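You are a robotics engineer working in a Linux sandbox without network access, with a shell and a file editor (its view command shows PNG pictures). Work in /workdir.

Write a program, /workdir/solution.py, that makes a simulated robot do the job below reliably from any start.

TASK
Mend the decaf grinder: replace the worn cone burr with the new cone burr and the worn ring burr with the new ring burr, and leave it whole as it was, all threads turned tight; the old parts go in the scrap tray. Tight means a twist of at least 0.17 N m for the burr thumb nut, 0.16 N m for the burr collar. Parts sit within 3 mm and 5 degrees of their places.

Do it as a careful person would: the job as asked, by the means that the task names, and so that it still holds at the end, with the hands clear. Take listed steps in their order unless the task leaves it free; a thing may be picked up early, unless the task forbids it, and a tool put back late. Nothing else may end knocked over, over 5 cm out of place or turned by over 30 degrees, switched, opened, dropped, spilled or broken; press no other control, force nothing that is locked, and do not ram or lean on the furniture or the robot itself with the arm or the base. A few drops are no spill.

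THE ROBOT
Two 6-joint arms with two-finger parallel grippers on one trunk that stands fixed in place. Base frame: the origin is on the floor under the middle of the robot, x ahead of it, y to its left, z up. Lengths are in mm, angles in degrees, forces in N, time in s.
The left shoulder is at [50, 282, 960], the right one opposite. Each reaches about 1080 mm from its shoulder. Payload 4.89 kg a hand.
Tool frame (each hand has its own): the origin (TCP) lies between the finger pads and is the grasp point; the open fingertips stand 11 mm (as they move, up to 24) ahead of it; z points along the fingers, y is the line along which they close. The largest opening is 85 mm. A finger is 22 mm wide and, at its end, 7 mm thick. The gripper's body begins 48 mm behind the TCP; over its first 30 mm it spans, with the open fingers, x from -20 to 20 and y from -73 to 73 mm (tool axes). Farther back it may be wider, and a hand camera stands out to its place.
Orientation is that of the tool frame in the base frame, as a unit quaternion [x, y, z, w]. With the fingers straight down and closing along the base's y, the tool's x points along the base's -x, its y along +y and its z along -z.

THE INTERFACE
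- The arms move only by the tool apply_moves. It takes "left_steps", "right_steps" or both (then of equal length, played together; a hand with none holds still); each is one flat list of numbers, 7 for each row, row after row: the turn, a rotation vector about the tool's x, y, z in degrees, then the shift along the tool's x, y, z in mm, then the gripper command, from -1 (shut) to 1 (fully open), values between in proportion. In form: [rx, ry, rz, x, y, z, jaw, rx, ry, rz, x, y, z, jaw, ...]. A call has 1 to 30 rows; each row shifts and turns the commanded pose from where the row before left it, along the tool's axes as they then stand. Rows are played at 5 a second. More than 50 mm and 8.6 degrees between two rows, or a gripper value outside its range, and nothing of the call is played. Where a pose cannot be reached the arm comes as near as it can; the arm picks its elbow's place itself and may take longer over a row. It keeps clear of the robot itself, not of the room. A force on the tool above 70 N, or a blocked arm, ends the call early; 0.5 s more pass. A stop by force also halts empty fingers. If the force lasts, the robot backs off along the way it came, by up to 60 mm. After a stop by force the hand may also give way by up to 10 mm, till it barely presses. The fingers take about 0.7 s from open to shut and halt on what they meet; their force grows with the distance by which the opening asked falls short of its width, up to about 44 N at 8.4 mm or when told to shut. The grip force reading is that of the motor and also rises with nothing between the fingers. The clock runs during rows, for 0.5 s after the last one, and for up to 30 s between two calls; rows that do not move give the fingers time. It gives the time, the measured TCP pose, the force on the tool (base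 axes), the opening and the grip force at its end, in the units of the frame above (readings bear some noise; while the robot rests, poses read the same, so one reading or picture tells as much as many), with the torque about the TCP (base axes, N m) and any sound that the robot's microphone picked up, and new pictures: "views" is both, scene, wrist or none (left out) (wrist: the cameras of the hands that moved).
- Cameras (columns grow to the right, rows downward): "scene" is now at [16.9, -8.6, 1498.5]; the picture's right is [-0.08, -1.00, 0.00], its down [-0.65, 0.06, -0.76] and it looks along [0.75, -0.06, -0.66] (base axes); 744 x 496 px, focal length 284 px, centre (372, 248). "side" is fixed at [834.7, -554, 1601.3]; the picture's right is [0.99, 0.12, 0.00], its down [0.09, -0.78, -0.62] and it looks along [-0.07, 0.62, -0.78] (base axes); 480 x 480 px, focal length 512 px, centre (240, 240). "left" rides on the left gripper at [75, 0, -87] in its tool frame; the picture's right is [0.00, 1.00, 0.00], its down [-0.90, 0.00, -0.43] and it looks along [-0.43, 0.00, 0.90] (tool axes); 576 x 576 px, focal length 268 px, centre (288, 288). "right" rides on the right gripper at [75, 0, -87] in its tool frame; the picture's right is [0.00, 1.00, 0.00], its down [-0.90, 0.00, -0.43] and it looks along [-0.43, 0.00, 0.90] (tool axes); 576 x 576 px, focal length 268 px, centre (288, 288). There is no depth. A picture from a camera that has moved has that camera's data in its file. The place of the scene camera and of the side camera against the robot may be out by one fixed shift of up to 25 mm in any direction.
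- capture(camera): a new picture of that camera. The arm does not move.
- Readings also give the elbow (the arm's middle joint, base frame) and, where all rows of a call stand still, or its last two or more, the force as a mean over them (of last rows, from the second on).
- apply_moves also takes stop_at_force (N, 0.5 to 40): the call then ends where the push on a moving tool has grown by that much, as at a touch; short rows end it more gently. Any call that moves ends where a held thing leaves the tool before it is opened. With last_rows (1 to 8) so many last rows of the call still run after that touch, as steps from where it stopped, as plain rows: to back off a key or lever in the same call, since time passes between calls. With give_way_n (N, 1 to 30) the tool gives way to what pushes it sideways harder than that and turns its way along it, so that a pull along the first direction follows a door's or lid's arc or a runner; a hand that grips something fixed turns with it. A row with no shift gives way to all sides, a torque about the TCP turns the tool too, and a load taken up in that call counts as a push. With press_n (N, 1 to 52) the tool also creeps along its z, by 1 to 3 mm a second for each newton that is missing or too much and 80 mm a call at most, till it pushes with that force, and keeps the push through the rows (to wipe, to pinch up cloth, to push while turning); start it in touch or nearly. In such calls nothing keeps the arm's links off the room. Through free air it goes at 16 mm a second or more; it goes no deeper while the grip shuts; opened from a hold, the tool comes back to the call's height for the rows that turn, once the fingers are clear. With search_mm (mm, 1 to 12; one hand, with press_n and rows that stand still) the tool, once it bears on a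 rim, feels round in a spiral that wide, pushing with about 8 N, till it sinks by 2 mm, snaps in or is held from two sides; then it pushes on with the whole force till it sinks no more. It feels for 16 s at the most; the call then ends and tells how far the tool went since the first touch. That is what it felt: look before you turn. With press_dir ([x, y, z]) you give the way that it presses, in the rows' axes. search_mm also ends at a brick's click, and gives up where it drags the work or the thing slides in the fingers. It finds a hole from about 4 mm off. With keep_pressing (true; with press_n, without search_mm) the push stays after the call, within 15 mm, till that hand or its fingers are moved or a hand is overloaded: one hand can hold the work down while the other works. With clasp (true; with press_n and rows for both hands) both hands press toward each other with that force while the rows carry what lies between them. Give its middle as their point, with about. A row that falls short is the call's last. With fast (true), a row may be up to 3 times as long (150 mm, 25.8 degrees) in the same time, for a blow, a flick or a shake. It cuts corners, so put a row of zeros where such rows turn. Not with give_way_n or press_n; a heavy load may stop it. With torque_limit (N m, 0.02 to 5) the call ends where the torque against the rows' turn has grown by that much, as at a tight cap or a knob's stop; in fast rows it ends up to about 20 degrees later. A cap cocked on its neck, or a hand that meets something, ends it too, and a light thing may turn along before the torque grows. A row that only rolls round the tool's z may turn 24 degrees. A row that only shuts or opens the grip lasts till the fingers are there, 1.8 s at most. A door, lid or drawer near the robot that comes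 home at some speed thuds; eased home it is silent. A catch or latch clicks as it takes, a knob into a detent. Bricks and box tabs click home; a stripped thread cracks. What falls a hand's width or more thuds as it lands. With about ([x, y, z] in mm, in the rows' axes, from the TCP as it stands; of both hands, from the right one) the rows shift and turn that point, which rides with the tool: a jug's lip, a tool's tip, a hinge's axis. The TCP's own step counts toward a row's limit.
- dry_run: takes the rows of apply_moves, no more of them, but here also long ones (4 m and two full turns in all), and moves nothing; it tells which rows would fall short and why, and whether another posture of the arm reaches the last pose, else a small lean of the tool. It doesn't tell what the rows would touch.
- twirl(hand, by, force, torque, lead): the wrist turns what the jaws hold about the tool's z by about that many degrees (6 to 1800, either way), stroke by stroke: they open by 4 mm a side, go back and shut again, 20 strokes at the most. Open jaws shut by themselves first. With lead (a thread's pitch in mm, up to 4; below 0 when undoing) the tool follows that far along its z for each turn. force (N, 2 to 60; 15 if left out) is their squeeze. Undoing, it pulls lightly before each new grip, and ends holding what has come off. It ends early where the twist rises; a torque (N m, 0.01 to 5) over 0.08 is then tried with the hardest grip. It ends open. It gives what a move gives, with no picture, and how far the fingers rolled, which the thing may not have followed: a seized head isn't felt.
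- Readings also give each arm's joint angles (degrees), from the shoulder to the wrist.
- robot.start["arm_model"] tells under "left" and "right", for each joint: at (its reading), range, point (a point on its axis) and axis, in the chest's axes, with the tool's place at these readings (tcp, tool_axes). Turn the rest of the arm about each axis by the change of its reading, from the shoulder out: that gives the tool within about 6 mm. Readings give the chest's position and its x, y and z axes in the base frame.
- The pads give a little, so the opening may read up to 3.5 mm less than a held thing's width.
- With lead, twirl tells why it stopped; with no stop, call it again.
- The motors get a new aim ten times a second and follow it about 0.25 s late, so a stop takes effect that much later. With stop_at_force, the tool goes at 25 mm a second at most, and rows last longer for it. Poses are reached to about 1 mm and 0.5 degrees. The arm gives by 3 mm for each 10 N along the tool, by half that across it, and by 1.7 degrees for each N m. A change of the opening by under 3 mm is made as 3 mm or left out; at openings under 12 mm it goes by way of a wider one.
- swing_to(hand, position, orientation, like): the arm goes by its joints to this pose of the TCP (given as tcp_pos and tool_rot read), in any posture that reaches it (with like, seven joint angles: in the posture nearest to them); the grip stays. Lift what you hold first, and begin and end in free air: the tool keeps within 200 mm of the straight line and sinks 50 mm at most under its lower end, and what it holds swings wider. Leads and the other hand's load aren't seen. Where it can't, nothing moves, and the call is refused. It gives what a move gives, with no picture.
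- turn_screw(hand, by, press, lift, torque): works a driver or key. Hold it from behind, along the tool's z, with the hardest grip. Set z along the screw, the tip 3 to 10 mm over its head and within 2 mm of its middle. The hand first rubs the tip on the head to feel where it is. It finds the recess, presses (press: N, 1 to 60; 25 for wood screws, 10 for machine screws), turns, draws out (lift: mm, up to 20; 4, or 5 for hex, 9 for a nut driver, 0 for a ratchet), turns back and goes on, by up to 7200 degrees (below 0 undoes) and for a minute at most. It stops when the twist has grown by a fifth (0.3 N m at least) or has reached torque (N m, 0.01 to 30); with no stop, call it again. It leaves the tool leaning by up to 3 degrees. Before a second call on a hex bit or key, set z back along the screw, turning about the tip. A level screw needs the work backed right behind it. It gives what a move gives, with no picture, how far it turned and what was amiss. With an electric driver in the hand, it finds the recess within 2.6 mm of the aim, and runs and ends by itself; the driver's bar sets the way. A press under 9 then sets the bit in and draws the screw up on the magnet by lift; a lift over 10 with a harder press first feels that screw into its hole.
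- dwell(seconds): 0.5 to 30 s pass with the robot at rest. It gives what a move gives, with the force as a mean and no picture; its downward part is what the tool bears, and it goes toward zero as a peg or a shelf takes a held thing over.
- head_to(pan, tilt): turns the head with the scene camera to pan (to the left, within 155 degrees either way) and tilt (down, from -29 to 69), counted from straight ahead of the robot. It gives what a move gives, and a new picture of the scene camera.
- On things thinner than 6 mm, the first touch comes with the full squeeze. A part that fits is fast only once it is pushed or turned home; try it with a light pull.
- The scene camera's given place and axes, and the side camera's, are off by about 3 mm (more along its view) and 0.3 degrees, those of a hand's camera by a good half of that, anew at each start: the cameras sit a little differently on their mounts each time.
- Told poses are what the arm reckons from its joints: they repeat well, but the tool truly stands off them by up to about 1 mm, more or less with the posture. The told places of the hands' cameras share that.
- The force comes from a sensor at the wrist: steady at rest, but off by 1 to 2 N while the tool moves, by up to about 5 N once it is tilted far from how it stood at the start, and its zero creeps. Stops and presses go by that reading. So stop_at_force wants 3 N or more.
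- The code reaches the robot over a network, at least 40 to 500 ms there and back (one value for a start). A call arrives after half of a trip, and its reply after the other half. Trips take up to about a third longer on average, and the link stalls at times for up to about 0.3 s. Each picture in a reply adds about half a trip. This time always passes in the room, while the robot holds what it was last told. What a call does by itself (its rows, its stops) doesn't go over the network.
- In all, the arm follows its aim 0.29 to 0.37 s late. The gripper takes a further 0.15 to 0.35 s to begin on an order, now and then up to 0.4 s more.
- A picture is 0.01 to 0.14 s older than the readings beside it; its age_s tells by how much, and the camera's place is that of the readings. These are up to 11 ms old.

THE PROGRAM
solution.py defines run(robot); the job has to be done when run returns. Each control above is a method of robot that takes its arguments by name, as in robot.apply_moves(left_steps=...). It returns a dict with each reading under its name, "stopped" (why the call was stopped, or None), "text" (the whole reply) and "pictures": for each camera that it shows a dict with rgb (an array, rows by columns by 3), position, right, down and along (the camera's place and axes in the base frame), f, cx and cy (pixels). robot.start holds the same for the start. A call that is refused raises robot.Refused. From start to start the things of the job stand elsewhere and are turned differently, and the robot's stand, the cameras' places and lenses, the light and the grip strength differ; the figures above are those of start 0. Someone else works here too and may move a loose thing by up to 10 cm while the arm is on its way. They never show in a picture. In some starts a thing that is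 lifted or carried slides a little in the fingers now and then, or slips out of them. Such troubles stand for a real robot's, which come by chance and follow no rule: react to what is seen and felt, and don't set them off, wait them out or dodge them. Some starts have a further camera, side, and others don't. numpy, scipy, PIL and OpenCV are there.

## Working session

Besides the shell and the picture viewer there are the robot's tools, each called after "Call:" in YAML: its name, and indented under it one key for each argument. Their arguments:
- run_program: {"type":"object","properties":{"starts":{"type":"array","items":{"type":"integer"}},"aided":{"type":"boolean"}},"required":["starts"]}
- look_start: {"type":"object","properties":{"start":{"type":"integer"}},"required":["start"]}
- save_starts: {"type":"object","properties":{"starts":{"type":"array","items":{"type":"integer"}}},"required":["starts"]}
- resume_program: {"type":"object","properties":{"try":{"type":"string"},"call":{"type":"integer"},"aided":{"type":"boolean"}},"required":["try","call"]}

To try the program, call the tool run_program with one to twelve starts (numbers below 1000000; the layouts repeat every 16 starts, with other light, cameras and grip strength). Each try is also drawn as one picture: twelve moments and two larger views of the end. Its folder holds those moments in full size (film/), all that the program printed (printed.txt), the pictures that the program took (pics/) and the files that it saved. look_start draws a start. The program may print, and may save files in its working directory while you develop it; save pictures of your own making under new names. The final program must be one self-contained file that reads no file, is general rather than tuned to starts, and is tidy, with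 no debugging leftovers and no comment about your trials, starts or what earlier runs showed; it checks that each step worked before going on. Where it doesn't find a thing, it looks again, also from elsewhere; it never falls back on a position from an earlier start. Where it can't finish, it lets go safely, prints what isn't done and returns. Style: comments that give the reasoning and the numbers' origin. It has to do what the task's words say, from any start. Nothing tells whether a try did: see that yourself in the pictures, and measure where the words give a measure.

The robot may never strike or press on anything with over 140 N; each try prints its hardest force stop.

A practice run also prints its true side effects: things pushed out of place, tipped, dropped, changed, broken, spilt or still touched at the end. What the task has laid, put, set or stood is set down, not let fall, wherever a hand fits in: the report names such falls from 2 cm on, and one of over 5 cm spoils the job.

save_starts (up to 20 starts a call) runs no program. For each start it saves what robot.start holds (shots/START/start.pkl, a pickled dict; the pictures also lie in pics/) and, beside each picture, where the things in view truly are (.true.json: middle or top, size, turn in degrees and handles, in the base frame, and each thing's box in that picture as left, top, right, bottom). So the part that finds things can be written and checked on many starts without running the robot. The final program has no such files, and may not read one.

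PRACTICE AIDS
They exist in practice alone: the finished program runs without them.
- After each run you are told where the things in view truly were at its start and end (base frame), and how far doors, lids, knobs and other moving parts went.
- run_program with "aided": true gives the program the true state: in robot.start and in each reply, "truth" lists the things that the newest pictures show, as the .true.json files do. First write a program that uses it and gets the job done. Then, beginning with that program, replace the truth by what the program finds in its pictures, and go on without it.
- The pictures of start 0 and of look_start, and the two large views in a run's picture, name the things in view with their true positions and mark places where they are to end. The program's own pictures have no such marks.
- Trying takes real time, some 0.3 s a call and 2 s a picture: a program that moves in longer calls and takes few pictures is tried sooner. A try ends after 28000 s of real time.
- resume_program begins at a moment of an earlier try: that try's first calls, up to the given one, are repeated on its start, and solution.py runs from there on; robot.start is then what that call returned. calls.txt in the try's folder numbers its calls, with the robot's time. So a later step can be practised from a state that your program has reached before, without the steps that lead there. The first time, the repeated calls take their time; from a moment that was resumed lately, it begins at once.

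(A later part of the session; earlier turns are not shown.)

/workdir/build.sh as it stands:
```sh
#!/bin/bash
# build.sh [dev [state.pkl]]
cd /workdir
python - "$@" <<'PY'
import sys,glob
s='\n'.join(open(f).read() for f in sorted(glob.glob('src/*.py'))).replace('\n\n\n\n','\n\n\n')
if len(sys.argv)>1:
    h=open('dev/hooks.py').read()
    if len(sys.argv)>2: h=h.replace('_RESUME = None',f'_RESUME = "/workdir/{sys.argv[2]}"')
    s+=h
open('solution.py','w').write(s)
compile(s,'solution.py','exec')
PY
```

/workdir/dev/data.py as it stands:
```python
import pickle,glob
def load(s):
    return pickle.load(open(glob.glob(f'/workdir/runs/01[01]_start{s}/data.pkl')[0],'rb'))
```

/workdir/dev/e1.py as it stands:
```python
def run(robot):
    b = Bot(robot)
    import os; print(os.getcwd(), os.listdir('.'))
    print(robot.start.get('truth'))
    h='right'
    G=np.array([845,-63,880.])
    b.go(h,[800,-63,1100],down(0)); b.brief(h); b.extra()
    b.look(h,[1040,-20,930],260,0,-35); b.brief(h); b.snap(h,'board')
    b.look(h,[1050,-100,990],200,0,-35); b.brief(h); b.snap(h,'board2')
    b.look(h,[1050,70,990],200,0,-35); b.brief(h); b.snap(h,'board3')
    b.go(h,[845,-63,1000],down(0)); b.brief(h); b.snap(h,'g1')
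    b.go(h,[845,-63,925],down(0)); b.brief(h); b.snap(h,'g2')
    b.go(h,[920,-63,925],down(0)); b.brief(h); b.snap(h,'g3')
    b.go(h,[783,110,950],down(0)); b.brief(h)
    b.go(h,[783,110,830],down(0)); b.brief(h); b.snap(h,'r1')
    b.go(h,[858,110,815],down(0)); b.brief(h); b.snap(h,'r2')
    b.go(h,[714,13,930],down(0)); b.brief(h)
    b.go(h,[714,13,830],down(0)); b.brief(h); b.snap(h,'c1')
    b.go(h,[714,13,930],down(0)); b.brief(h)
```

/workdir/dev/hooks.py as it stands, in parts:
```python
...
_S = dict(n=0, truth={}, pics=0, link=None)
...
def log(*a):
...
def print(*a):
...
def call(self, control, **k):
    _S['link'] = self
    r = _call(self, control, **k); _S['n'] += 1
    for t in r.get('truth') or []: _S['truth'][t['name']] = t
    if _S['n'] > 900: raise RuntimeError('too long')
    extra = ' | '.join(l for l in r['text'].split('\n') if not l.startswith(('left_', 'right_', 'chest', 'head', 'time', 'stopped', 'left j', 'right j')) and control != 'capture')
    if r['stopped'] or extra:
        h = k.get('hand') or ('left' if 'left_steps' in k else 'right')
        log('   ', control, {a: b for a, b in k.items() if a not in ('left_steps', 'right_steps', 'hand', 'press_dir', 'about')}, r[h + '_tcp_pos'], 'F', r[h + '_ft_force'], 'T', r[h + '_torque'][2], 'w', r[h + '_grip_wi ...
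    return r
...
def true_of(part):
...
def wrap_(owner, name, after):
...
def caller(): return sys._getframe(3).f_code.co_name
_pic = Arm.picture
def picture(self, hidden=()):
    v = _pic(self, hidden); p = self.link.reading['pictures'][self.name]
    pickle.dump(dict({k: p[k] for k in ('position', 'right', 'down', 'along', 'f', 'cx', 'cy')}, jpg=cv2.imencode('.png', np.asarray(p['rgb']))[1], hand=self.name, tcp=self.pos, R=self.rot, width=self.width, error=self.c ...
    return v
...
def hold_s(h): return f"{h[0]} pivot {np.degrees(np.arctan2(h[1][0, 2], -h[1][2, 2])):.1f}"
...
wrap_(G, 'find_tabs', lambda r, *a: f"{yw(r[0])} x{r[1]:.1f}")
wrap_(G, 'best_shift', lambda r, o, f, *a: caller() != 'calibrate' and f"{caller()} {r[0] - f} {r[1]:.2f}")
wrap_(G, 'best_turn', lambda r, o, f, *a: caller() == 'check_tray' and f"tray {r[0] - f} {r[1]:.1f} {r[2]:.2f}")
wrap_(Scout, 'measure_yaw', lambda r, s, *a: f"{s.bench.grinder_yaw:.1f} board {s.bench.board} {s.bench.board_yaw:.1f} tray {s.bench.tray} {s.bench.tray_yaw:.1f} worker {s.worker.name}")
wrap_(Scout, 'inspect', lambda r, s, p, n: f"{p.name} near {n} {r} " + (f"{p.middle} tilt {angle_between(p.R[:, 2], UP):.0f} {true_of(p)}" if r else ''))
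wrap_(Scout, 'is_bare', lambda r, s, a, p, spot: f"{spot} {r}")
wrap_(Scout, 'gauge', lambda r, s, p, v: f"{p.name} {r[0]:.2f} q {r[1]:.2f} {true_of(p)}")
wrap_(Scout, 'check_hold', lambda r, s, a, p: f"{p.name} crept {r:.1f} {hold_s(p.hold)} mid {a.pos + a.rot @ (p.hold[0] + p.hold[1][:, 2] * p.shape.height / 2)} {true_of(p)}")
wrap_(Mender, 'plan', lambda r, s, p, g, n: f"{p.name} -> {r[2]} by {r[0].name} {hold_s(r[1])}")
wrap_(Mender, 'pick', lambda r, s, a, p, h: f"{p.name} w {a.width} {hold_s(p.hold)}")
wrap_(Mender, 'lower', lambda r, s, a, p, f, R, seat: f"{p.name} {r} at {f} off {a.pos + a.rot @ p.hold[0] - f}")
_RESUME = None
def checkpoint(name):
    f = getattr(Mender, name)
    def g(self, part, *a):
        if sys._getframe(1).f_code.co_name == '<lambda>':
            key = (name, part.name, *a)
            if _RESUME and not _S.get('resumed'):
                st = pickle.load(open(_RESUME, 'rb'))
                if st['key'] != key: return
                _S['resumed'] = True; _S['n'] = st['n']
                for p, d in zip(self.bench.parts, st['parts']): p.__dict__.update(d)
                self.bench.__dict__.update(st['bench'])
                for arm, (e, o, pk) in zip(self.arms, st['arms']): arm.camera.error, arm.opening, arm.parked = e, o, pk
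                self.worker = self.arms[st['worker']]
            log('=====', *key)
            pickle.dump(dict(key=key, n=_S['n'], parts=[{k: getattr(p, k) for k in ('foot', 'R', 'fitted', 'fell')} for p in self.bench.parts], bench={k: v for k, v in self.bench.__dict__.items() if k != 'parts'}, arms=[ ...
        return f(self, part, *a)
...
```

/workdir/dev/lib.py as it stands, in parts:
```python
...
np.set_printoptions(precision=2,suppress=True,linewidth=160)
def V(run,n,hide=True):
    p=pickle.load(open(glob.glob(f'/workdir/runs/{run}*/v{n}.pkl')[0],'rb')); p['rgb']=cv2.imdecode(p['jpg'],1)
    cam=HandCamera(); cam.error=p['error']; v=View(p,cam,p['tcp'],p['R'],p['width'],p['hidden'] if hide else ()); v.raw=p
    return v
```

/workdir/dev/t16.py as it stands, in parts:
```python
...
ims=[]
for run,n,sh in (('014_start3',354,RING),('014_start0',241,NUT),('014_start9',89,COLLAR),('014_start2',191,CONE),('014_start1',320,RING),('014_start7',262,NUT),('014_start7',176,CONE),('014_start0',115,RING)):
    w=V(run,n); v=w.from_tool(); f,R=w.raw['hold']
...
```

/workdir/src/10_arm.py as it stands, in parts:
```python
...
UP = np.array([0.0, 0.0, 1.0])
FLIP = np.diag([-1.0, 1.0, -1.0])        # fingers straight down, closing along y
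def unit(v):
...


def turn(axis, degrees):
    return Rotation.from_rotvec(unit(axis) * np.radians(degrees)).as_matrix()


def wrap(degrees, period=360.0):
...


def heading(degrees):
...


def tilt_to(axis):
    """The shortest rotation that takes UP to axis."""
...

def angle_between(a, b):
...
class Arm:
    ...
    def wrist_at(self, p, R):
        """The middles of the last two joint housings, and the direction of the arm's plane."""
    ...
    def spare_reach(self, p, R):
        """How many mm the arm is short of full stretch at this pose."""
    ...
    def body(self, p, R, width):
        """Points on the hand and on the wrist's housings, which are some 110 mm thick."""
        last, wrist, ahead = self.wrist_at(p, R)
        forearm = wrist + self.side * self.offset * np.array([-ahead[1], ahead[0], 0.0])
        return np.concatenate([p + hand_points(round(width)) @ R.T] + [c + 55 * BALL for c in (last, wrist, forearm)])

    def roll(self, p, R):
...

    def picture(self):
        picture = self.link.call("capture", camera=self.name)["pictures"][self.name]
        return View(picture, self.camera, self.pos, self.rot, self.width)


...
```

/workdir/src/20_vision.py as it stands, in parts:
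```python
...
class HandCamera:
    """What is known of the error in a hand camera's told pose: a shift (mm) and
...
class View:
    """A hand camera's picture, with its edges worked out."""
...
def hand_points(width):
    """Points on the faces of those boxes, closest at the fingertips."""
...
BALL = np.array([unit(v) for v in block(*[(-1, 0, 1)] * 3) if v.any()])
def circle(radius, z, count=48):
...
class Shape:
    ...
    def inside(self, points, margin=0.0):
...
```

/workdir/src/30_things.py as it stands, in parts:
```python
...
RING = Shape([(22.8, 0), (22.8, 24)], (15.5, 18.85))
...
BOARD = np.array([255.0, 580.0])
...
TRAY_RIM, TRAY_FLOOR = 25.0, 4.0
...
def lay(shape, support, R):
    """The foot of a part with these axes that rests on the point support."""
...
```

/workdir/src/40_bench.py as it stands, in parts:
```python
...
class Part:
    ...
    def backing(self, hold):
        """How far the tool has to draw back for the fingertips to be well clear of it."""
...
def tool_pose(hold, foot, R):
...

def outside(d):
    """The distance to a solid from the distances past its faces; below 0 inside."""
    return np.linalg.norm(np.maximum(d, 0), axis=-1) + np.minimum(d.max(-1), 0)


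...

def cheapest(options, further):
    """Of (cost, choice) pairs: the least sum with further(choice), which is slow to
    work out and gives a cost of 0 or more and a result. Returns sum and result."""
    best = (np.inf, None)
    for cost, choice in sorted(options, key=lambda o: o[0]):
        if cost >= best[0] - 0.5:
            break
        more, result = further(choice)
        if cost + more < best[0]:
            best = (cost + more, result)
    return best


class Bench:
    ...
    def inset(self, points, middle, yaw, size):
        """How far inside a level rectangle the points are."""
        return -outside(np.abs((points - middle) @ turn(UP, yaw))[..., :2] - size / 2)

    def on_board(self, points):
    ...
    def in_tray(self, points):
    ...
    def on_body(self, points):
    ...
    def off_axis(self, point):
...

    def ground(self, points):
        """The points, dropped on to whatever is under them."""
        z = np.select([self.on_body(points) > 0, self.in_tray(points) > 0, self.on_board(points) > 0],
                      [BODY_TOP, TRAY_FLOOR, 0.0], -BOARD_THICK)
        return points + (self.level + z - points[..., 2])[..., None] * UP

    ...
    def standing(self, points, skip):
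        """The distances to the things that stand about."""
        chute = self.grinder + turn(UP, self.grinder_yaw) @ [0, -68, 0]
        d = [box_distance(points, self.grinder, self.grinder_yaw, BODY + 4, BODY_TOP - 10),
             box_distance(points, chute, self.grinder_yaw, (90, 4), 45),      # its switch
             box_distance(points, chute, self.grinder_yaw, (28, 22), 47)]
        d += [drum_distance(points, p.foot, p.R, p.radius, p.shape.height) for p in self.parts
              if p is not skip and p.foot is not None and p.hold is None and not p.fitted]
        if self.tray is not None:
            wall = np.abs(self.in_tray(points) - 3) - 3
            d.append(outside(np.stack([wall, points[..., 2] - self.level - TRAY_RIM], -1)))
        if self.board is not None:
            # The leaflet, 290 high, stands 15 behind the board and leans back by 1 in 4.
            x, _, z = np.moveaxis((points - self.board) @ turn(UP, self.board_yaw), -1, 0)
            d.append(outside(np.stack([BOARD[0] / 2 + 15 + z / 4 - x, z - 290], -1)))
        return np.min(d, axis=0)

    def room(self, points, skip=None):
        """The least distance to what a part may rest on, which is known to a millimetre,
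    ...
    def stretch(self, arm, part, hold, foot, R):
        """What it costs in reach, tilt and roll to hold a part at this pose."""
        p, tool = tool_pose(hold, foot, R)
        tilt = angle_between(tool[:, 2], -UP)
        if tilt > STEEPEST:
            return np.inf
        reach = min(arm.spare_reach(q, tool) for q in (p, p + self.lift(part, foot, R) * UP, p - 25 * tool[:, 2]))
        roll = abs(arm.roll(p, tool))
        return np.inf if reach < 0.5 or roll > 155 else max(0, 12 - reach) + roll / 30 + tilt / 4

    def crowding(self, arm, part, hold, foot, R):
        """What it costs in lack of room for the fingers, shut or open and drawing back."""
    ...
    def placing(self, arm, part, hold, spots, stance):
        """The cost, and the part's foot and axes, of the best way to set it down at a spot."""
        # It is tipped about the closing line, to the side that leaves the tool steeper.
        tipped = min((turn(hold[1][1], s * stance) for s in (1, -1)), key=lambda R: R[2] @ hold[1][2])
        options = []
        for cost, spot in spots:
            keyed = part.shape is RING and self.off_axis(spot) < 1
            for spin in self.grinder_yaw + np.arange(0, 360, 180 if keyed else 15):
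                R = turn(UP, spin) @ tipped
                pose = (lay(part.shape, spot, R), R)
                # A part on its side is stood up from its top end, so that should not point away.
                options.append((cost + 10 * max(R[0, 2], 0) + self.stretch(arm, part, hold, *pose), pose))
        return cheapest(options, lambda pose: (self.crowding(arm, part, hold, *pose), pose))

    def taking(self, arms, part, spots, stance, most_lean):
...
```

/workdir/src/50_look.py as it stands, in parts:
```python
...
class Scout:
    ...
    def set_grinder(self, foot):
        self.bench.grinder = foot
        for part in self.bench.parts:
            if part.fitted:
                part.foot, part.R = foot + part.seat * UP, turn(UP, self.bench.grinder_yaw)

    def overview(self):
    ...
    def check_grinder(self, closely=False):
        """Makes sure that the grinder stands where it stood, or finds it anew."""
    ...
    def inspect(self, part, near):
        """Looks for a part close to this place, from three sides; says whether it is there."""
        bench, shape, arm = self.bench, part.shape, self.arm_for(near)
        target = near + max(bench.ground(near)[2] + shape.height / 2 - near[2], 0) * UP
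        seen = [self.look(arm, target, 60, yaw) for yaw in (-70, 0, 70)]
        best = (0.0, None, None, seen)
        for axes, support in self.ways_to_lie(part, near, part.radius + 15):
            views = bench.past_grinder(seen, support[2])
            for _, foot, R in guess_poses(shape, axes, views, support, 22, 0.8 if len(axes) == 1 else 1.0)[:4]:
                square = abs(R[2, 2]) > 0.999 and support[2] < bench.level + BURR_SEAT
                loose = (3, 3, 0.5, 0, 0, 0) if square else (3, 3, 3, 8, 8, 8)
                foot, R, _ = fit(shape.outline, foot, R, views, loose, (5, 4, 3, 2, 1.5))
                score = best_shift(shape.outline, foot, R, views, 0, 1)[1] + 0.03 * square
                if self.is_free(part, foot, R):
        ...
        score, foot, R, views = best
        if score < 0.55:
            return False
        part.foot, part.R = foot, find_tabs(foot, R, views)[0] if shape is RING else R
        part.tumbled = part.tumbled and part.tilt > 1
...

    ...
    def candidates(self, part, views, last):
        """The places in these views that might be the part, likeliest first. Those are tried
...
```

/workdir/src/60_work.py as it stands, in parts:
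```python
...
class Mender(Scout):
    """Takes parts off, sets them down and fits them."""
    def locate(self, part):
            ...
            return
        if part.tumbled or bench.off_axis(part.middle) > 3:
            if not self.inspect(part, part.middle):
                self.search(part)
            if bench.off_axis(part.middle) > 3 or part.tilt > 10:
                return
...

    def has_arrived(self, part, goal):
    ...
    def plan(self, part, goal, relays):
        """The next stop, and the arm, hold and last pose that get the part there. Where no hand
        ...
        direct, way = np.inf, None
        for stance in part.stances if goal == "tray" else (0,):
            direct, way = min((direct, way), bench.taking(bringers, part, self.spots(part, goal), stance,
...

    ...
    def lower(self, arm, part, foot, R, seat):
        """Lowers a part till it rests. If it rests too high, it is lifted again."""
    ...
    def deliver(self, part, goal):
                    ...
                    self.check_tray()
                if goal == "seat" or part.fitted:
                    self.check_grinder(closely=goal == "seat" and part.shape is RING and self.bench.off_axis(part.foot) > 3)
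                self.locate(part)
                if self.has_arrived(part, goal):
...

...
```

```bash
cd /workdir && python - <<'EOF'
def sub(f,a,b,n=1):
    s=open(f).read(); assert s.count(a)>=1,(f,a); open(f,'w').write(s.replace(a,b,n))
f='src/60_work.py'
sub(f,'''                if goal == "seat" or part.fitted:
                    self.check_grinder(closely=goal == "seat" and part.shape is RING and self.bench.off_axis(part.foot) > 3)
''','''                if self.bench.on_axis(part):
                    self.check_grinder()
                elif goal == "seat":
                    self.check_grinder(closely=part.shape is RING)
''')
sub(f,'''        if part.tumbled or bench.off_axis(part.middle) > 3:''','''        if part.tumbled or not bench.on_axis(part):''')
sub(f,'''            if bench.off_axis(part.middle) > 3 or part.tilt > 10:''','''            if not bench.on_axis(part):''')
sub('src/40_bench.py','''    def ground(self, points):''','''    def on_axis(self, part):
        return part.foot is not None and self.off_axis(part.middle) < 3 and part.tilt < 10

    def ground(self, points):''')
sub('src/50_look.py','''        for part in self.bench.parts:
            if part.fitted:
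                seen &= ~part.shape.inside(rays - part.seat * UP, 1.0).any(1)''','''        for part in filter(self.bench.on_axis, self.bench.parts):
            seen &= ~part.shape.inside(rays - (part.foot[2] - self.bench.level) * UP, 1.0).any(1)''')
sub('src/50_look.py','''        self.bench.grinder = foot
        for part in self.bench.parts:
            if part.fitted:
                part.foot, part.R = foot + part.seat * UP, turn(UP, self.bench.grinder_yaw)
''','''        """Notes the grinder's place; what sits on it goes along."""
        bench = self.bench
        for part in bench.parts:
            if bench.on_axis(part):
                part.foot = foot + (part.foot[2] - bench.level) * UP
            elif part.fitted:
                part.foot = foot + part.seat * UP
            if part.fitted:
                part.R = turn(UP, bench.grinder_yaw)
        bench.grinder = foot
''')
# dev lib
f='dev/lib.py'
s=open(f).read()
s=s[:s.index('def V(run')]+'''import itertools,re,time
def V(run,n):
    p=pickle.load(open((glob.glob(f'/workdir/runs/{run}/v{n}.pkl') or glob.glob(f'/workdir/runs/{run}_*/v{n}.pkl'))[0],'rb')); p['rgb']=cv2.imdecode(p['jpg'],1)
    cam=HandCamera(); cam.error=p['error']; v=View(p,cam,p['tcp'],p['R'],p['width']); v.raw=p
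    return v
def vnums(run): return sorted(int(re.findall(r'v(\\d+)\\.pkl',f)[0]) for f in glob.glob(f'/workdir/runs/{run}/v*.pkl'))
def mkparts():
    src=open('/workdir/src/90_run.py').read(); body=src[src.index('    collar = Part'):src.index('    mender = ')]
    d=dict(globals()); exec('if 1:\\n'+body,d)
    return [d[k] for k in 'collar worn_ring nut worn_cone new_cone new_ring'.split()]
def scout(run=None,n=None,start=0):
    class R: pass
    R.start=pickle.load(open(f'/workdir/shots/{start}/start.pkl','rb'))
    m=Mender(R,mkparts())
    if run:
        st=pickle.load(open(f'/workdir/runs/{run}/state{n}.pkl','rb'))
        for p,d in zip(m.bench.parts,st['parts']): p.__dict__.update(d)
        m.bench.__dict__.update(st['bench']); m.worker=m.arms[st['worker']]
    return m
'''
open(f,'w').write(s)
EOF
cat > dev/t19.py <<'EOF'
from lib import *
run='014_start9'; m=scout(run,141,9); nut=m.bench.parts[2]; nut.fitted=False
N=vnums(run); print([n for n in N if n>170])
_bs=best_shift; sc=[]
def best_shift(o,f,R,v,*a):
    r=_bs(o,f,R,v,*a); sc.append((round(r[1],2),np.round(f),round(angle_between(R[:,2],UP)))); return r
import lib; lib.best_shift=best_shift
for l in open(f'/workdir/runs/{run}/log.txt'):
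    k=re.match(r'\[(\d+) t\d+\] inspect nut near \[(.*?)\]',l)
    if not k or int(k[1])>240: continue
    i=N.index(int(k[1])); vs=iter([V(run,n) for n in N[i-2:i+1]]); m.look=lambda *a:next(vs)
    nut.tumbled=True; nut.foot=np.array([885,-29,772.]); sc.clear(); t=time.time()
    r=m.inspect(nut,np.array(k[2].split(),float)); print(k[1],k[2],r,nut.middle if r else '',sorted(sc,key=lambda s:-s[0])[:2],round(time.time()-t))
print([t for t in V(run,179).raw['truth'] if 'nut' in t['name']][0]['centre'])
nut.tumbled=True; nut.foot=np.array([885,-29,772.])
i=N.index(179)
t=time.time(); print(m.candidates(nut,[V(run,n) for n in N[i+1:i+5]],nut.middle),time.time()-t)
EOF
cd dev && python t19.py
```

```text
[175, 177, 179, 184, 186, 190, 192, 195, 197, 199, 202, 206, 210, 215, 218, 220, 222, 224, 226, 230, 232, 235, 237, 242, 246, 250, 254, 258, 262, 268, 271, 274, 279, 283, 287, 291, 293, 296, 298, 301, 305, 309, 313, 317, 321, 325, 328, 330, 332, 334, 336]
179 885.1 -29.4 779.5 True [890.31 -50.15 849.65] [(0.8, array([890., -50., 842.]), 0), (0.36, array([891., -50., 858.]), 180)] 5
199 918.4 225.8 772.  False  [(0.3, array([926., 244., 773.]), 80), (0.28, array([935., 239., 779.]), 139)] 48
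210 877.6 292.5 760.  False  [(0.3, array([857., 287., 773.]), 87), (0.3, array([856., 287., 773.]), 87)] 23
220  926.8 -214.4  776.  False  [(0.44, array([ 931., -225.,  782.]), 69), (0.43, array([ 929., -221.,  785.]), 69)] 47
226  845. -313.  776. False  [(0.5, array([ 831., -295.,  782.]), 85), (0.48, array([ 849., -296.,  786.]), 95)] 46
[889.0, -50.0, 849.0]
[array([889.5 , -50.  , 849.49]), array([930.18, 325.59, 772.99]), array([911.76, 301.91, 772.99]), array([ 898.57, -100.26,  857.99])] 89.15126609802246
```

```bash
cd /workdir && python - <<'EOF'
def sub(f,a,b,n=1):
    s=open(f).read(); assert s.count(a)>=1,(f,a); open(f,'w').write(s.replace(a,b,n))
f='dev/hooks.py'
sub(f,'''def picture(self, hidden=()):
    v = _pic(self, hidden);''','''def picture(self):
    v = _pic(self);''')
sub(f,' hidden=hidden,','')
sub(f,"lambda r, s, a, p, spot:","lambda r, s, p, spot:")
sub(f,"""wrap_(Scout, 'check_hold', lambda r, s, a, p: f"{p.name} crept {r:.1f} {hold_s""","""wrap_(Scout, 'has_crept', lambda r, s, a, p: f"{p.name} {r} {hold_s""")
sub(f,"""f"{p.name} -> {r[2]} by {r[0].name} {hold_s(r[1])}")""","""f"{p.name} -> {r[0]} by {r[1].name} {hold_s(r[2])} to {r[3][0]} tilt {angle_between(r[3][1][:, 2], UP):.0f}")""")
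sub(f,"'fitted', 'fell'","'fitted', 'tumbled'")
sub(f,"caller() != 'calibrate' and f","caller() not in ('calibrate', 'inspect') and f")
sub(f,"""wrap_(Scout, 'inspect', lambda r, s, p, n: f"{p.name} near {n} {r} " + (f"{p.middle} tilt {angle_between(p.R[:, 2], UP):.0f} {true_of(p)}" if r else ''))""",
"""_bs = best_shift; _SC = []
def best_shift(*a):
    r = _bs(*a)
    if sys._getframe(1).f_code.co_name == 'inspect' or caller() == 'inspect': _SC.append(round(r[1], 2))
    return r
def _sc():
    s = sorted(_SC)[::-1][:3]; _SC.clear(); return s
wrap_(Scout, 'inspect', lambda r, s, p, n: f"{p.name} near {n} {r} {_sc()} " + (f"{p.middle} tilt {p.tilt:.0f} {true_of(p)}" if r else ''))
wrap_(Scout, 'candidates', lambda r, s, p, *a: f"{p.name} {np.round(r).tolist()} {true_of(p)}")
wrap_(Mender, 'nip_up', lambda r, s, p: f"{p.name} {r} twists {_S.pop('tw', None)}")""")
sub(f,"""    if _S['n'] > 900""","""    if control == 'apply_moves' and sys._getframe(2).f_code.co_name == 'nip_up': _S.setdefault('tw', []).append(r[('left' if 'left_steps' in k else 'right') + '_torque'][2])
    if _S['n'] > 1300""")
# order: logging wrapper for best_shift must see the true caller
s=open(f).read()
line=[l for l in s.split('\n') if l.startswith("wrap_(G, 'best_shift'")][0]
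s=s.replace(line+'\n','')
s=s.replace("""    if sys._getframe(1).f_code.co_name == 'inspect' or caller() == 'inspect': _SC.append(round(r[1], 2))
""","""    c = sys._getframe(1).f_code.co_name
    if c == 'inspect': _SC.append(round(r[1], 2))
    elif c != 'calibrate': log('shift', c, r[0] - a[1], round(r[1], 2))
""")
s=s.replace("_RESUME = None\n","_RESUME = None\n#EXTRA\n")
open(f,'w').write(s)
sub('build.sh',"    s+=h\n","    import os\n    if os.environ.get('X'): h=h.replace('#EXTRA',open(os.environ['X']).read())\n    s+=h\n")
sub('src/50_look.py','''        if score < 0.55:
            return False
''','''        if score < (0.6 if part.tumbled else 0.55):      # among many poses, some fit by chance
            return False
''')
EOF
cat > dev/t20.py <<'EOF'
# offline planner test: all layouts, nominal + fallen parts
from lib import *
import json
def setup(s):
    m=scout(start=s); b=m.bench; T=load(s)[1]
    c=np.array(T['burr collar']['centre'],float); g=[v for k,v in T.items() if 'grinder' in k and 'decaf' in k][0]
    return m,T
if __name__=='__main__':
    m,T=setup(0)
    for k,v in T.items(): print(k,v)
EOF
cd dev && python t20.py | cut -c1-230
```

```text
Traceback (most recent call last):
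  File "/workdir/dev/t20.py", line 9, in <module>
    m,T=setup(0)
        ~~~~~^^^
  File "/workdir/dev/t20.py", line 6, in setup
    c=np.array(T['burr collar']['centre'],float); g=[v for k,v in T.items() if 'grinder' in k and 'decaf' in k][0]
                                                    ~~~~~~~~~~~~~~~~~~~~~~~~~~~~~~~~~~~~~~~~~~~~~~~~~~~~~~~~~~~^^^
IndexError: list index out of range
```

```bash
cd /workdir/dev && python -c "
from lib import *
T=load(0)[1]
for k,v in T.items(): print(k,{a:b for a,b in v.items() if a not in('name','box')})" | cut -c1-230; cat t15.py | head -30
```

```text
grinder motor unit {'centre': [838.0, -68.0, 829.0], 'size': [110.0, 138.0, 114.0], 'yaw': -52.0, 'tilt': 0, 'foot_top_z': [772.0, 886.0]}
new cone burr {'centre': [714.0, 13.0, 785.0], 'size': [29.0, 28.0, 26.0], 'yaw': -160.0, 'tilt': 0, 'foot_top_z': [772.0, 798.0]}
new ring burr {'centre': [783.0, 110.0, 784.0], 'size': [52.0, 46.0, 24.0], 'yaw': 129.0, 'tilt': 0, 'foot_top_z': [772.0, 796.0]}
burr thumb nut {'centre': [845.0, -63.0, 881.0], 'size': [25.0, 25.0, 15.0], 'yaw': -52.0, 'tilt': 0, 'foot_top_z': [874.0, 889.0]}
burr collar {'centre': [845.0, -63.0, 869.0], 'size': [60.0, 60.0, 38.0], 'yaw': -52.0, 'tilt': 0, 'foot_top_z': [850.0, 888.0]}
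worn ring burr {'centre': [845.0, -63.0, 860.0], 'size': [52.0, 46.0, 24.0], 'yaw': -52.0, 'tilt': 0, 'foot_top_z': [848.0, 872.0]}
burr scrap {'top': [797.0, -240.0, 776.0], 'size': [124.0, 104.0], 'yaw': -89.0}
scrap tray {'centre': [797.0, -240.0, 784.0], 'size': [130.0, 110.0, 25.0], 'yaw': -89.0, 'tilt': 0, 'foot_top_z': [772.0, 797.0]}
worn cone burr {'centre': [845.0, -63.0, 861.0], 'size': [29.0, 28.0, 26.0], 'yaw': -52.0, 'tilt': 0, 'foot_top_z': [848.0, 874.0]}
grinder service board {'centre': [830.0, -35.0, 766.0], 'size': [580.0, 255.0, 12.0], 'yaw': -89.0, 'tilt': 0, 'foot_top_z': [760.0, 772.0]}
burr change leaflet {'centre': [1076.0, 51.0, 903.0], 'size': [420.0, 145.0, 287.0], 'yaw': -90.0, 'tilt': 0, 'foot_top_z': [760.0, 1047.0]}
from lib import *
import re,sys
NM={'collar':'burr collar','nut':'burr thumb nut'}; SH={'collar':COLLAR,'nut':NUT}
for d in sorted(glob.glob(f'../runs/{sys.argv[1]}_*'),key=lambda d:int(d.split('start')[1])):
    ns=sorted(int(f.split('/v')[-1][:-4]) for f in glob.glob(d+'/v*.pkl')); last=None; o=''; h=''; cur=None
    for n in ns:
        p=pickle.load(open(f'{d}/v{n}.pkl','rb')); T={t['name']:t for t in p['truth'] or []}
        g=T.get('grinder motor unit')
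        if g and g['yaw']!=last: o+=f" {n}:{g['yaw']:.0f}"; last=g['yaw']
        if p['load'] and NM.get(p['load'],p['load']) in T:
            t=T[NM.get(p['load'],p['load'])]; sh=SH.get(p['load']) or (RING if 'ring' in p['load'] else CONE)
            m=(np.array(t['centre'])-p['tcp'])@p['R']
            if cur!=p['load']: cur=p['load']; e=p['hold'][0]+p['hold'][1][:,2]*sh.height/2; h+=f"\n    {cur[:9]:9s} {e[0]:.0f},{e[2]:.0f} ->"
            h+=f" {m[0]:.0f},{m[2]:.0f}"
        elif not p['load']: cur=None
    print(d[8:],'yaw',o,h if sys.argv[2:] and d.split('start')[1] in sys.argv[2:] else '')
```

```bash
cd /workdir/dev && cat > t20.py <<'EOF'
# offline planner test: all layouts, nominal + fallen parts
from lib import *
def setup(s):
    m=scout(start=s); b=m.bench; T=load(s)[1]
    c=np.array(T['burr collar']['centre'],float); c[2]=772
    b.grinder_yaw=T['grinder motor unit']['yaw']; m.set_grinder(c)
    b.tray=np.array([*T['scrap tray']['centre'][:2],772.]); b.tray_yaw=T['scrap tray']['yaw']+90
    b.board=np.array([*T['grinder service board']['centre'][:2],772.]); b.board_yaw=wrap(T['grinder service board']['yaw']+90,180)
    m.worker=max(m.arms,key=lambda a:a.spare_reach(c+160*UP,FLIP))
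    for p in b.parts[4:]:
        t=T[p.name]; p.R=turn(UP,t['yaw']); p.foot=b.ground(np.array(t['centre'],float))
    return m
def deliver(m,p,goal):
    out=''; relays=0
    for _ in range(6):
        if m.has_arrived(p,goal): return out
        t=time.time()
        try: stop,arm,hold,pose=m.plan(p,goal,relays)
        except Trouble as e: return out+f' FAIL({p.middle.round()} ax{p.R[:,2].round(1)})'
        piv=np.degrees(np.arctan2(hold[1][0,2],-hold[1][2,2]))
        out+=f' {stop[0]}{arm.name[0].upper()}{abs(piv):.0f}'+(f'[{time.time()-t:.0f}s]' if time.time()-t>8 else '')
        p.foot,p.R=pose; p.fitted=stop=='seat'; relays+=stop=='relay'
    return out+' LOOP'
if __name__=='__main__':
  mode=sys.argv[1]; rng=np.random.default_rng(int(sys.argv[2]))
  for s in range(16):
    m=setup(s); b=m.bench; collar,wr,nut,wc,nc,nr=b.parts; o=[]
    for p,goal in ((collar,'board'),(wr,'tray'),(nut,'board'),(wc,'tray'),(nc,'seat'),(nut,'seat'),(nr,'seat'),(collar,'seat')):
        tag=''
        if mode!='n' and rng.random()<float(sys.argv[3]):
            base=b.grinder if p.fitted or mode=='d' and rng.random()<.5 else p.foot
            for _ in range(300):
                st=0 if mode=='m' else rng.choice(p.stances); R=turn(UP,rng.uniform(0,360))@turn([0,1,0],st)@turn(UP,rng.uniform(0,360))
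                at=b.ground(base+heading(rng.uniform(0,360))*rng.uniform(30,100 if mode=='m' else 130)); foot=lay(p.shape,at,R)
                pts=np.concatenate([circle(r,z,24)[0] for r,z in p.shape.profile])@R.T+foot
                a,c=b.room(pts,p)
                if a>-0.5 and c>1 and (mode=='d' or (not p.fitted and b.on_board(at)>p.radius and b.on_body(at)<0)): p.foot,p.R,p.fitted=foot,R,False; tag=f'*{st:.0f}'+('top' if at[2]>800 else '')+f'/{c:.0f}'; break
        o.append(p.name.replace(' burr','').replace('worn ','w').replace('new ','n')+tag+deliver(m,p,goal))
    print(s,m.worker.name[0],'|'.join(x for x in o if mode=='n' or '*' in x or 'FAIL' in x),flush=True)
EOF
timeout 550 python t20.py n 0
```

```text
0 r collar bR0|wring tR0|nut bR0|wcone tR0|ncone sR0|nut sR0|nring sR0|collar sR0
1 r collar bR0|wring tR0|nut bR0|wcone tR0[9s]|ncone sR0|nut sR0|nring sR0|collar sR0
2 l collar bL0|wring tL5|nut bL0|wcone tL15|ncone sL0|nut sL0|nring sL0|collar sL0
3 r collar bR0|wring tR0|nut bR0|wcone tR0[9s]|ncone sR0|nut sR0|nring rL0 sR0|collar sR0
4 r collar bR0|wring tR0|nut bR0|wcone tR0[10s]|ncone sR0|nut sR0|nring sR15|collar sR0
5 l collar bL0|wring tL0|nut bL0|wcone tL5|ncone sL0|nut sL0|nring sL0|collar sL0
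6 r collar bR0|wring tR0|nut bR0|wcone tR0[9s]|ncone sR0|nut sR0|nring rL20 sR0|collar sR0
7 r collar bR0|wring tR0|nut bR0|wcone tR0[10s]|ncone sR0|nut sR0|nring sR15|collar sR0
8 r collar bR0|wring tR0|nut bR0|wcone tR0[10s]|ncone sR0|nut sR0|nring rL0 sR0|collar sR0
9 r collar bR0|wring tR0|nut bR0|wcone tR5[12s]|ncone rL0 sR5|nut sR5|nring sR15|collar sR5
10 r collar bR0|wring tR0|nut bR0|wcone tR0[10s]|ncone rL0 sR0|nut sR0|nring rL30[22s] sR0|collar sR0
11 r collar bR0|wring tR0|nut bR0|wcone tR0[10s]|ncone rL0 sR5|nut sR0|nring rL5 sR0|collar sR0
12 r collar bR0|wring tR5|nut bR0|wcone tR5[12s]|ncone rL0 sR5|nut sR5|nring rL0 sR5|collar sR5
13 l collar bL0|wring tL15[9s]|nut bL0|wcone rL0[8s] tR0[11s]|ncone sL10|nut sL0|nring sL0|collar sL0
14 r collar bR0|wring tR0|nut bR0|wcone tR0[9s]|ncone sR0|nut sR0|nring sR10|collar sR0
15 l collar bL0|wring tL10|nut bL0|wcone rL0[9s] tR0[14s]|ncone sL0|nut sL0|nring sL0|collar sL0
```

```bash
cd /workdir && sed -i 's/for stance in part.stances if goal == "tray" else (0,):/for stance in part.stances if goal == "tray" and part.tilt > 50 else (0,):/' src/60_work.py && cd dev && (timeout 570 python t20.py d 1 0.4 > /tmp/o1.txt & timeout 570 python t20.py m 2 1 > /tmp/o2.txt; wait; cat /tmp/o1.txt; grep -c . /tmp/o2.txt;  grep -o "^[0-9]* \|[a-z]*\*[^|]*\(FAIL\|LOOP\)[^|]*" /tmp/o2.txt | tr '\n' ' ')
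```

```text
0 r nut*0/18|wcone*0/19 tR0[13s]|ncone*0/107 sR0|nring*90/106 rR25[18s] sR0
1 r wring*180/23 tR180[18s]|wcone*180top/10 tR180[34s]|nut*180/170 rL120[73s] rR60[89s] sR0
2 l collar*90top/10 bL30|wring*0top/10 tR0|nut*0/17|ncone*0/39 sL0|nring*180/62 rL120[70s] rL115[30s] rL95[26s] rL95[26s] rL95[26s] rL95[25s] LOOP
3 r collar*90/19 bR35|nut*0/9|wcone*103top/10 tR125[19s]|nut*0/16 sR0|nring*90top/10 rR30[12s] sR0
16
0  1  2  3  4  5  6  7  8  9  10  11  12  13  14  15  
```

```bash
cd /workdir/dev && cat > t21.py <<'EOF'
from t20 import *
import cProfile,pstats
m=setup(2); b=m.bench; p=b.parts[5]
print(len(hand_points(46)),b.grinder,b.tray,b.board,[ (q.name,q.foot) for q in b.parts[4:]])
p.R=turn([0,1,0],180); p.foot=lay(p.shape,p.foot,p.R)
pr=cProfile.Profile(); pr.enable()
for i in range(2):
    stop,arm,hold,pose=m.plan(p,'seat',i); p.foot,p.R=pose; print(stop,arm.name,np.degrees(np.arctan2(hold[1][0,2],-hold[1][2,2])),p.middle,p.R[:,2])
pr.disable(); pstats.Stats(pr).sort_stats('cumtime').print_stats(14)
EOF
python t21.py | cut -c1-150 | grep -v "^$"
```

```text
1396 [799.  17. 772.] [ 792. -151.  772.] [834.  53. 772.] [('new cone burr', array([917., 194., 772.])), ('new ring burr', array([825., 231., 772.]))
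relay left -115.0 [757.68 159.73 794.8 ] [-0.03 -1.    0.  ]
relay right 65.0 [757.68 159.73 784.  ] [0. 0. 1.]
         17753023 function calls (17667560 primitive calls) in 76.561 seconds
   Ordered by: cumulative time
   List reduced from 197 to 14 due to restriction <14>
   ncalls  tottime  percall  cumtime  percall filename:lineno(function)
        2    0.002    0.001   76.560   38.280 /workdir/src/60_work.py:38(plan)
        5    0.021    0.004   76.313   15.263 /workdir/src/40_bench.py:271(taking)
     98/5    0.033    0.000   75.367   15.073 /workdir/src/40_bench.py:66(cheapest)
     2645    0.038    0.000   75.342    0.028 /workdir/src/40_bench.py:286(further)
     7044    0.245    0.000   67.179    0.010 /workdir/src/40_bench.py:221(crowding)
     7044    0.336    0.000   60.844    0.009 /workdir/src/40_bench.py:139(room)
       93    0.125    0.001   50.226    0.540 /workdir/src/40_bench.py:257(placing)
   148225    2.592    0.000   44.409    0.000 /workdir/src/40_bench.py:52(outside)
     4399    0.027    0.000   42.311    0.010 /workdir/src/40_bench.py:269(<lambda>)
   386957   40.273    0.000   40.273    0.000 {method 'reduce' of 'numpy.ufunc' objects}
   148235    0.089    0.000   28.292    0.000 {method 'max' of 'numpy.ndarray' objects}
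    56355    5.790    0.000   27.759    0.000 /workdir/src/40_bench.py:61(drum_distance)
     7047    0.818    0.000   24.514    0.003 /workdir/src/40_bench.py:122(standing)
```

```bash
cd /workdir && python - <<'EOF'
def sub(f,a,b,n=1):
    s=open(f).read(); assert s.count(a)>=1,(f,a); open(f,'w').write(s.replace(a,b,n))
def between(f,a,b,new):
    s=open(f).read(); i=s.index(a); j=s.index(b,i) if b else len(s); open(f,'w').write(s[:i]+new+s[j:])
f='src/40_bench.py'
between(f,'def outside(d):','def cheapest','''def outside(*past):
    """The distance to a solid from the distances past its faces; below 0 inside."""
    return np.sqrt(sum(np.maximum(d, 0) ** 2 for d in past)) + np.minimum(functools.reduce(np.maximum, past), 0)


def own_axes(points, origin, R):
    return np.moveaxis((points - origin) @ R, -1, 0)


def box_distance(points, foot, yaw, size, height):
    x, y, z = np.abs(own_axes(points, foot + height / 2 * UP, turn(UP, yaw)))
    return outside(x - size[0] / 2, y - size[1] / 2, z - height / 2)


def drum_distance(points, foot, R, radius, height):
    x, y, z = own_axes(points, foot, R)
    return outside(np.sqrt(x * x + y * y) - radius, np.abs(z - height / 2) - height / 2)


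''')
sub(f,'''        return -outside(np.abs((points - middle) @ turn(UP, yaw))[..., :2] - size / 2)''','''        x, y, _ = np.abs(own_axes(points, middle, turn(UP, yaw)))
        return -outside(x - size[0] / 2, y - size[1] / 2)''')
sub(f,'outside(np.stack([wall, points[..., 2] - self.level - TRAY_RIM], -1))','outside(wall, points[..., 2] - self.level - TRAY_RIM)')
sub(f,'''np.moveaxis((points - self.board) @ turn(UP, self.board_yaw), -1, 0)''','own_axes(points, self.board, turn(UP, self.board_yaw))')
sub(f,'outside(np.stack([BOARD[0] / 2 + 15 + z / 4 - x, z - 290], -1))','outside(BOARD[0] / 2 + 15 + z / 4 - x, z - 290)')
sub(f,'''        p, tool = tool_pose(hold, foot, R)
        way = np.linspace(p, p - part.backing(hold) * tool[:, 2], 3)
        points = np.concatenate([arm.body(p, tool, part.waist)] + [arm.body(q, tool, part.opening) for q in way])
        under, beside = self.room(points, part)
''','''        p, tool = tool_pose(hold, foot, R)
        points = arm.body(p, tool, part.waist)
        lowest = points[points[:, 2].argmin()]
        if lowest[2] < self.ground(lowest)[2]:
            return np.inf
        way = np.linspace(p, p - part.backing(hold) * tool[:, 2], 3)
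        under, beside = self.room(np.concatenate([points] + [arm.body(q, tool, part.opening) for q in way]), part)
''')
sub(f,'''                # A part on its side is stood up from its top end, so that should not point away.
                options.append((cost + 10 * max(R[0, 2], 0) + self.stretch(arm, part, hold, *pose), pose))
        return cheapest(options, lambda pose: (self.crowding(arm, part, hold, *pose), pose))
''','''                ahead = self.righting(arm, part, *pose) if stance == part.stances[1] and self.in_tray(spot) < 0 else 0
                options.append((cost + ahead + self.stretch(arm, part, hold, *pose), pose))
        return cheapest(options, lambda pose: (self.crowding(arm, part, hold, *pose), pose))

    def righting(self, arm, part, foot, R):
        """A cost for laying a part on its side where the hand can't then come at it
        from its top end, at 45 degrees, to stand it up."""
        toward = unit(R[:, 2] + UP)
        wrist = foot + np.array([60, 100, 140])[:, None] * toward
        tool = tilt_to(toward) @ FLIP
        return max(0, 20 - arm.spare_reach(foot, tool)) + max(0, 60 - self.standing(wrist, part).min()) / 2
''')
sub('src/10_arm.py','''def turn(axis, degrees):
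    return Rotation.from_rotvec(unit(axis) * np.radians(degrees)).as_matrix()''','''def turn(axis, degrees):
    return cv2.Rodrigues(unit(axis) * np.radians(degrees))[0]''')
EOF
cd dev && python t21.py | cut -c1-130 | grep -v "^$"
```

```text
1396 [799.  17. 772.] [ 792. -151.  772.] [834.  53. 772.] [('new cone burr', array([917., 194., 772.])), ('new ring burr', array(
relay left -115.0 [757.68 159.73 794.8 ] [0.53 0.85 0.  ]
relay left -25.000000000000004 [757.68 159.73 784.  ] [0. 0. 1.]
         19309655 function calls (19239734 primitive calls) in 22.145 seconds
   Ordered by: cumulative time
   List reduced from 209 to 14 due to restriction <14>
   ncalls  tottime  percall  cumtime  percall filename:lineno(function)
        2    0.002    0.001   22.144   11.072 /workdir/src/60_work.py:38(plan)
        5    0.025    0.005   21.896    4.379 /workdir/src/40_bench.py:288(taking)
     84/5    0.009    0.000   20.923    4.185 /workdir/src/40_bench.py:71(cheapest)
     1474    0.024    0.000   20.907    0.014 /workdir/src/40_bench.py:303(further)
       79    0.135    0.002   17.548    0.222 /workdir/src/40_bench.py:266(placing)
    19008    0.194    0.000    8.260    0.000 /workdir/src/40_bench.py:280(righting)
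    20368    0.483    0.000    7.120    0.000 /workdir/src/40_bench.py:128(standing)
    30176    0.184    0.000    6.706    0.000 /workdir/src/40_bench.py:217(stretch)
     2594    0.051    0.000    4.873    0.002 /workdir/src/40_bench.py:227(crowding)
   260476    0.632    0.000    3.945    0.000 /workdir/src/10_arm.py:13(turn)
    65175    0.554    0.000    3.911    0.000 /workdir/src/40_bench.py:61(box_distance)
   185840    1.405    0.000    3.280    0.000 /workdir/src/40_bench.py:57(own_axes)
     1357    0.046    0.000    3.140    0.002 /workdir/src/40_bench.py:145(room)
    42282    0.226    0.000    3.121    0.000 /workdir/src/10_arm.py:25(tilt_to)
```

```bash
cd /workdir && python - <<'EOF'
def sub(f,a,b,n=1):
    s=open(f).read(); assert s.count(a)>=1,(f,a); open(f,'w').write(s.replace(a,b,n))
f='src/40_bench.py'
sub(f,'''        return np.inf if reach < 0.5 or roll > 155 else max(0, 12 - reach) + roll / 30 + tilt / 4
''','''        if reach < 0.5 or roll > 155:
            return np.inf
        return max(0, 12 - reach) + roll / 30 + tilt / 4 + max(0, tilt - 45)
''')
sub('src/10_arm.py','''        """Points on the hand and on the wrist's housings, which are some 110 mm thick."""
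        last, wrist, ahead = self.wrist_at(p, R)
        forearm = wrist + self.side * self.offset * np.array([-ahead[1], ahead[0], 0.0])
        return np.concatenate([p + hand_points(round(width)) @ R.T] + [c + 55 * BALL for c in (last, wrist, forearm)])
''','''        """Points on the hand and on the wrist's housings, which are some 110 mm thick. Those
        far behind the fingers are less well known, and are taken to hang a little lower."""
        last, wrist, ahead = self.wrist_at(p, R)
        forearm = wrist + self.side * self.offset * np.array([-ahead[1], ahead[0], 0.0])
        hand = hand_points(round(width))
        hand = p + hand @ R.T + np.clip((hand[:, 2:] + 30) / 10, -6, 0) * UP
        return np.concatenate([hand] + [c + 55 * BALL for c in (last, wrist, forearm)])
''')
EOF
cd dev && (timeout 570 python t20.py d 1 0.4 > /tmp/o1.txt & timeout 570 python t20.py d 2 0.4 > /tmp/o2.txt; wait; cat /tmp/o1.txt /tmp/o2.txt | sed 's/\[[0-9]*s\]//g')
```

```text
0 r nut*0/18|wcone*0/19 tR0|ncone*0/107 sR0|nring*90/106 rL45 sR0
1 r wring*180/23 tR180|wcone*180top/10 tR180|nut*180/170 rL135 rL50 sR0
2 l collar*90top/10 bL40|wring*0top/10 tR0|nut*0/17|ncone*0/39 sL0|nring*180/62 rL130 rL25 sL0
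3 r collar*90/19 bR35|nut*0/9|wcone*103top/10 tR125|nut*0/16 sR0|nring*90top/10 rL40 sR0
4 r collar*0top/10 bR0|wring*180/4 tR175
5 l wring*90/17 tL90|nut*180top/10 rL130 bL40|wcone*103top/10 tR115|nut*0/31 sL0
6 r collar*90top/10 bL40|collar*90/8 rR55 sR0
7 r wring*0/2 tR10|nut*90top/10 rR65 bR40|ncone*180/10 rR135 rR105 rL50 sR0|nring*0/5 FAIL([ 944. -116.  784.] ax[0. 0. 1.])|collar*180/141 rL135 rL45 sR0
8 r collar*0/5
9 r collar*90top/10 bL40|ncone*180/40 rL135 rL115 rL50 sR5
10 r wring*0/4|nut*90/14 FAIL([916. -41. 785.] ax[0.5 0.9 0. ])|wcone*0/27 tR5|nut FAIL([916. -41. 785.] ax[0.5 0.9 0. ])|nring*180top/10 rL135 rR60 sR0
11 r wring*180top/10 tR180|wcone*0top/10 tR0|collar*180/187 rL135 rR45 sR0
12 r collar*0top/10 bR0|collar*180/162 rL135 rL45 sR5
13 l nut*0/19|wcone*180top/10 tR170|ncone*103/26 rL105 rR50 sL0|nut*0/6 sL5|collar*90/21 rL90 rR45 sL0
14 r nut*0/20|collar*0/2 sR5
15 l collar*180/3 rR135 rR50|wring*0/19 tL10|wcone*0top/10 tR0|nut*0/29 sL0
0 r collar*0/16|wring*90/8 tR85|ncone*180/28 rL135 rL50 sR0
1 r collar*90top/10 bR35|wcone*180top/10 tR180|ncone*103/14 rR115 rR50 sR0|nut*180top/10 rL135 rL50 sR0
2 l nring*90/108 rL40 sL0|collar*0/24 rR10 sL0
3 r collar*180/3 rR135 rR45|nut*0/19|ncone*180/18 rL150 rL50 sR0|nut*180top/10 rR135 rR50 sR0
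4 r collar*90/21 rR50|wring*180/10 tR180|nut*90top/10 rL90 bL40|wcone*103top/10 tR115|nut*0/33 sR0|collar*90top/10 rR45 sR0
5 l wring*90/4 tL90|wcone*103/22 rL65 tR0
6 r collar*180/14 rR135 rR50|ncone*180top/10 rR135 rR50 sR0|nut*0/21 rR35 sR0|nring*90/42 rL40 sR0
7 r collar*180/6 rL135 bL40|ncone*0/20 sR5|nring*180/23 rL135 rL45 sR0
8 r collar*0/5|nut*90/28 bR40|ncone*180/15 rL135 rL50 sR0|nring*0/106 sR5|collar*90/23 rL95 rL45 sR0
9 r wcone*0/11 tR0|collar*180/70 rL135 rL45 sR5
10 r nut*180top/10 rL120 rR60|nut*180/11 rR140 rL115 rL50 sR0
11 r collar*180/14 rL135 bL40|nut*0/17|ncone*180/8 rR180 rL135 rL55 sR5|nring*180/14 rL135 rL45 sR0
12 r wcone*103/24 rL115 tR115|nut*180/7 rR150 rL90 rL45 sR5
13 l nut*0/19|nut*180top/10 rR135 rR50 sL0
```

```bash
cd /workdir && ./build.sh dev
```

```text
(no output)
```

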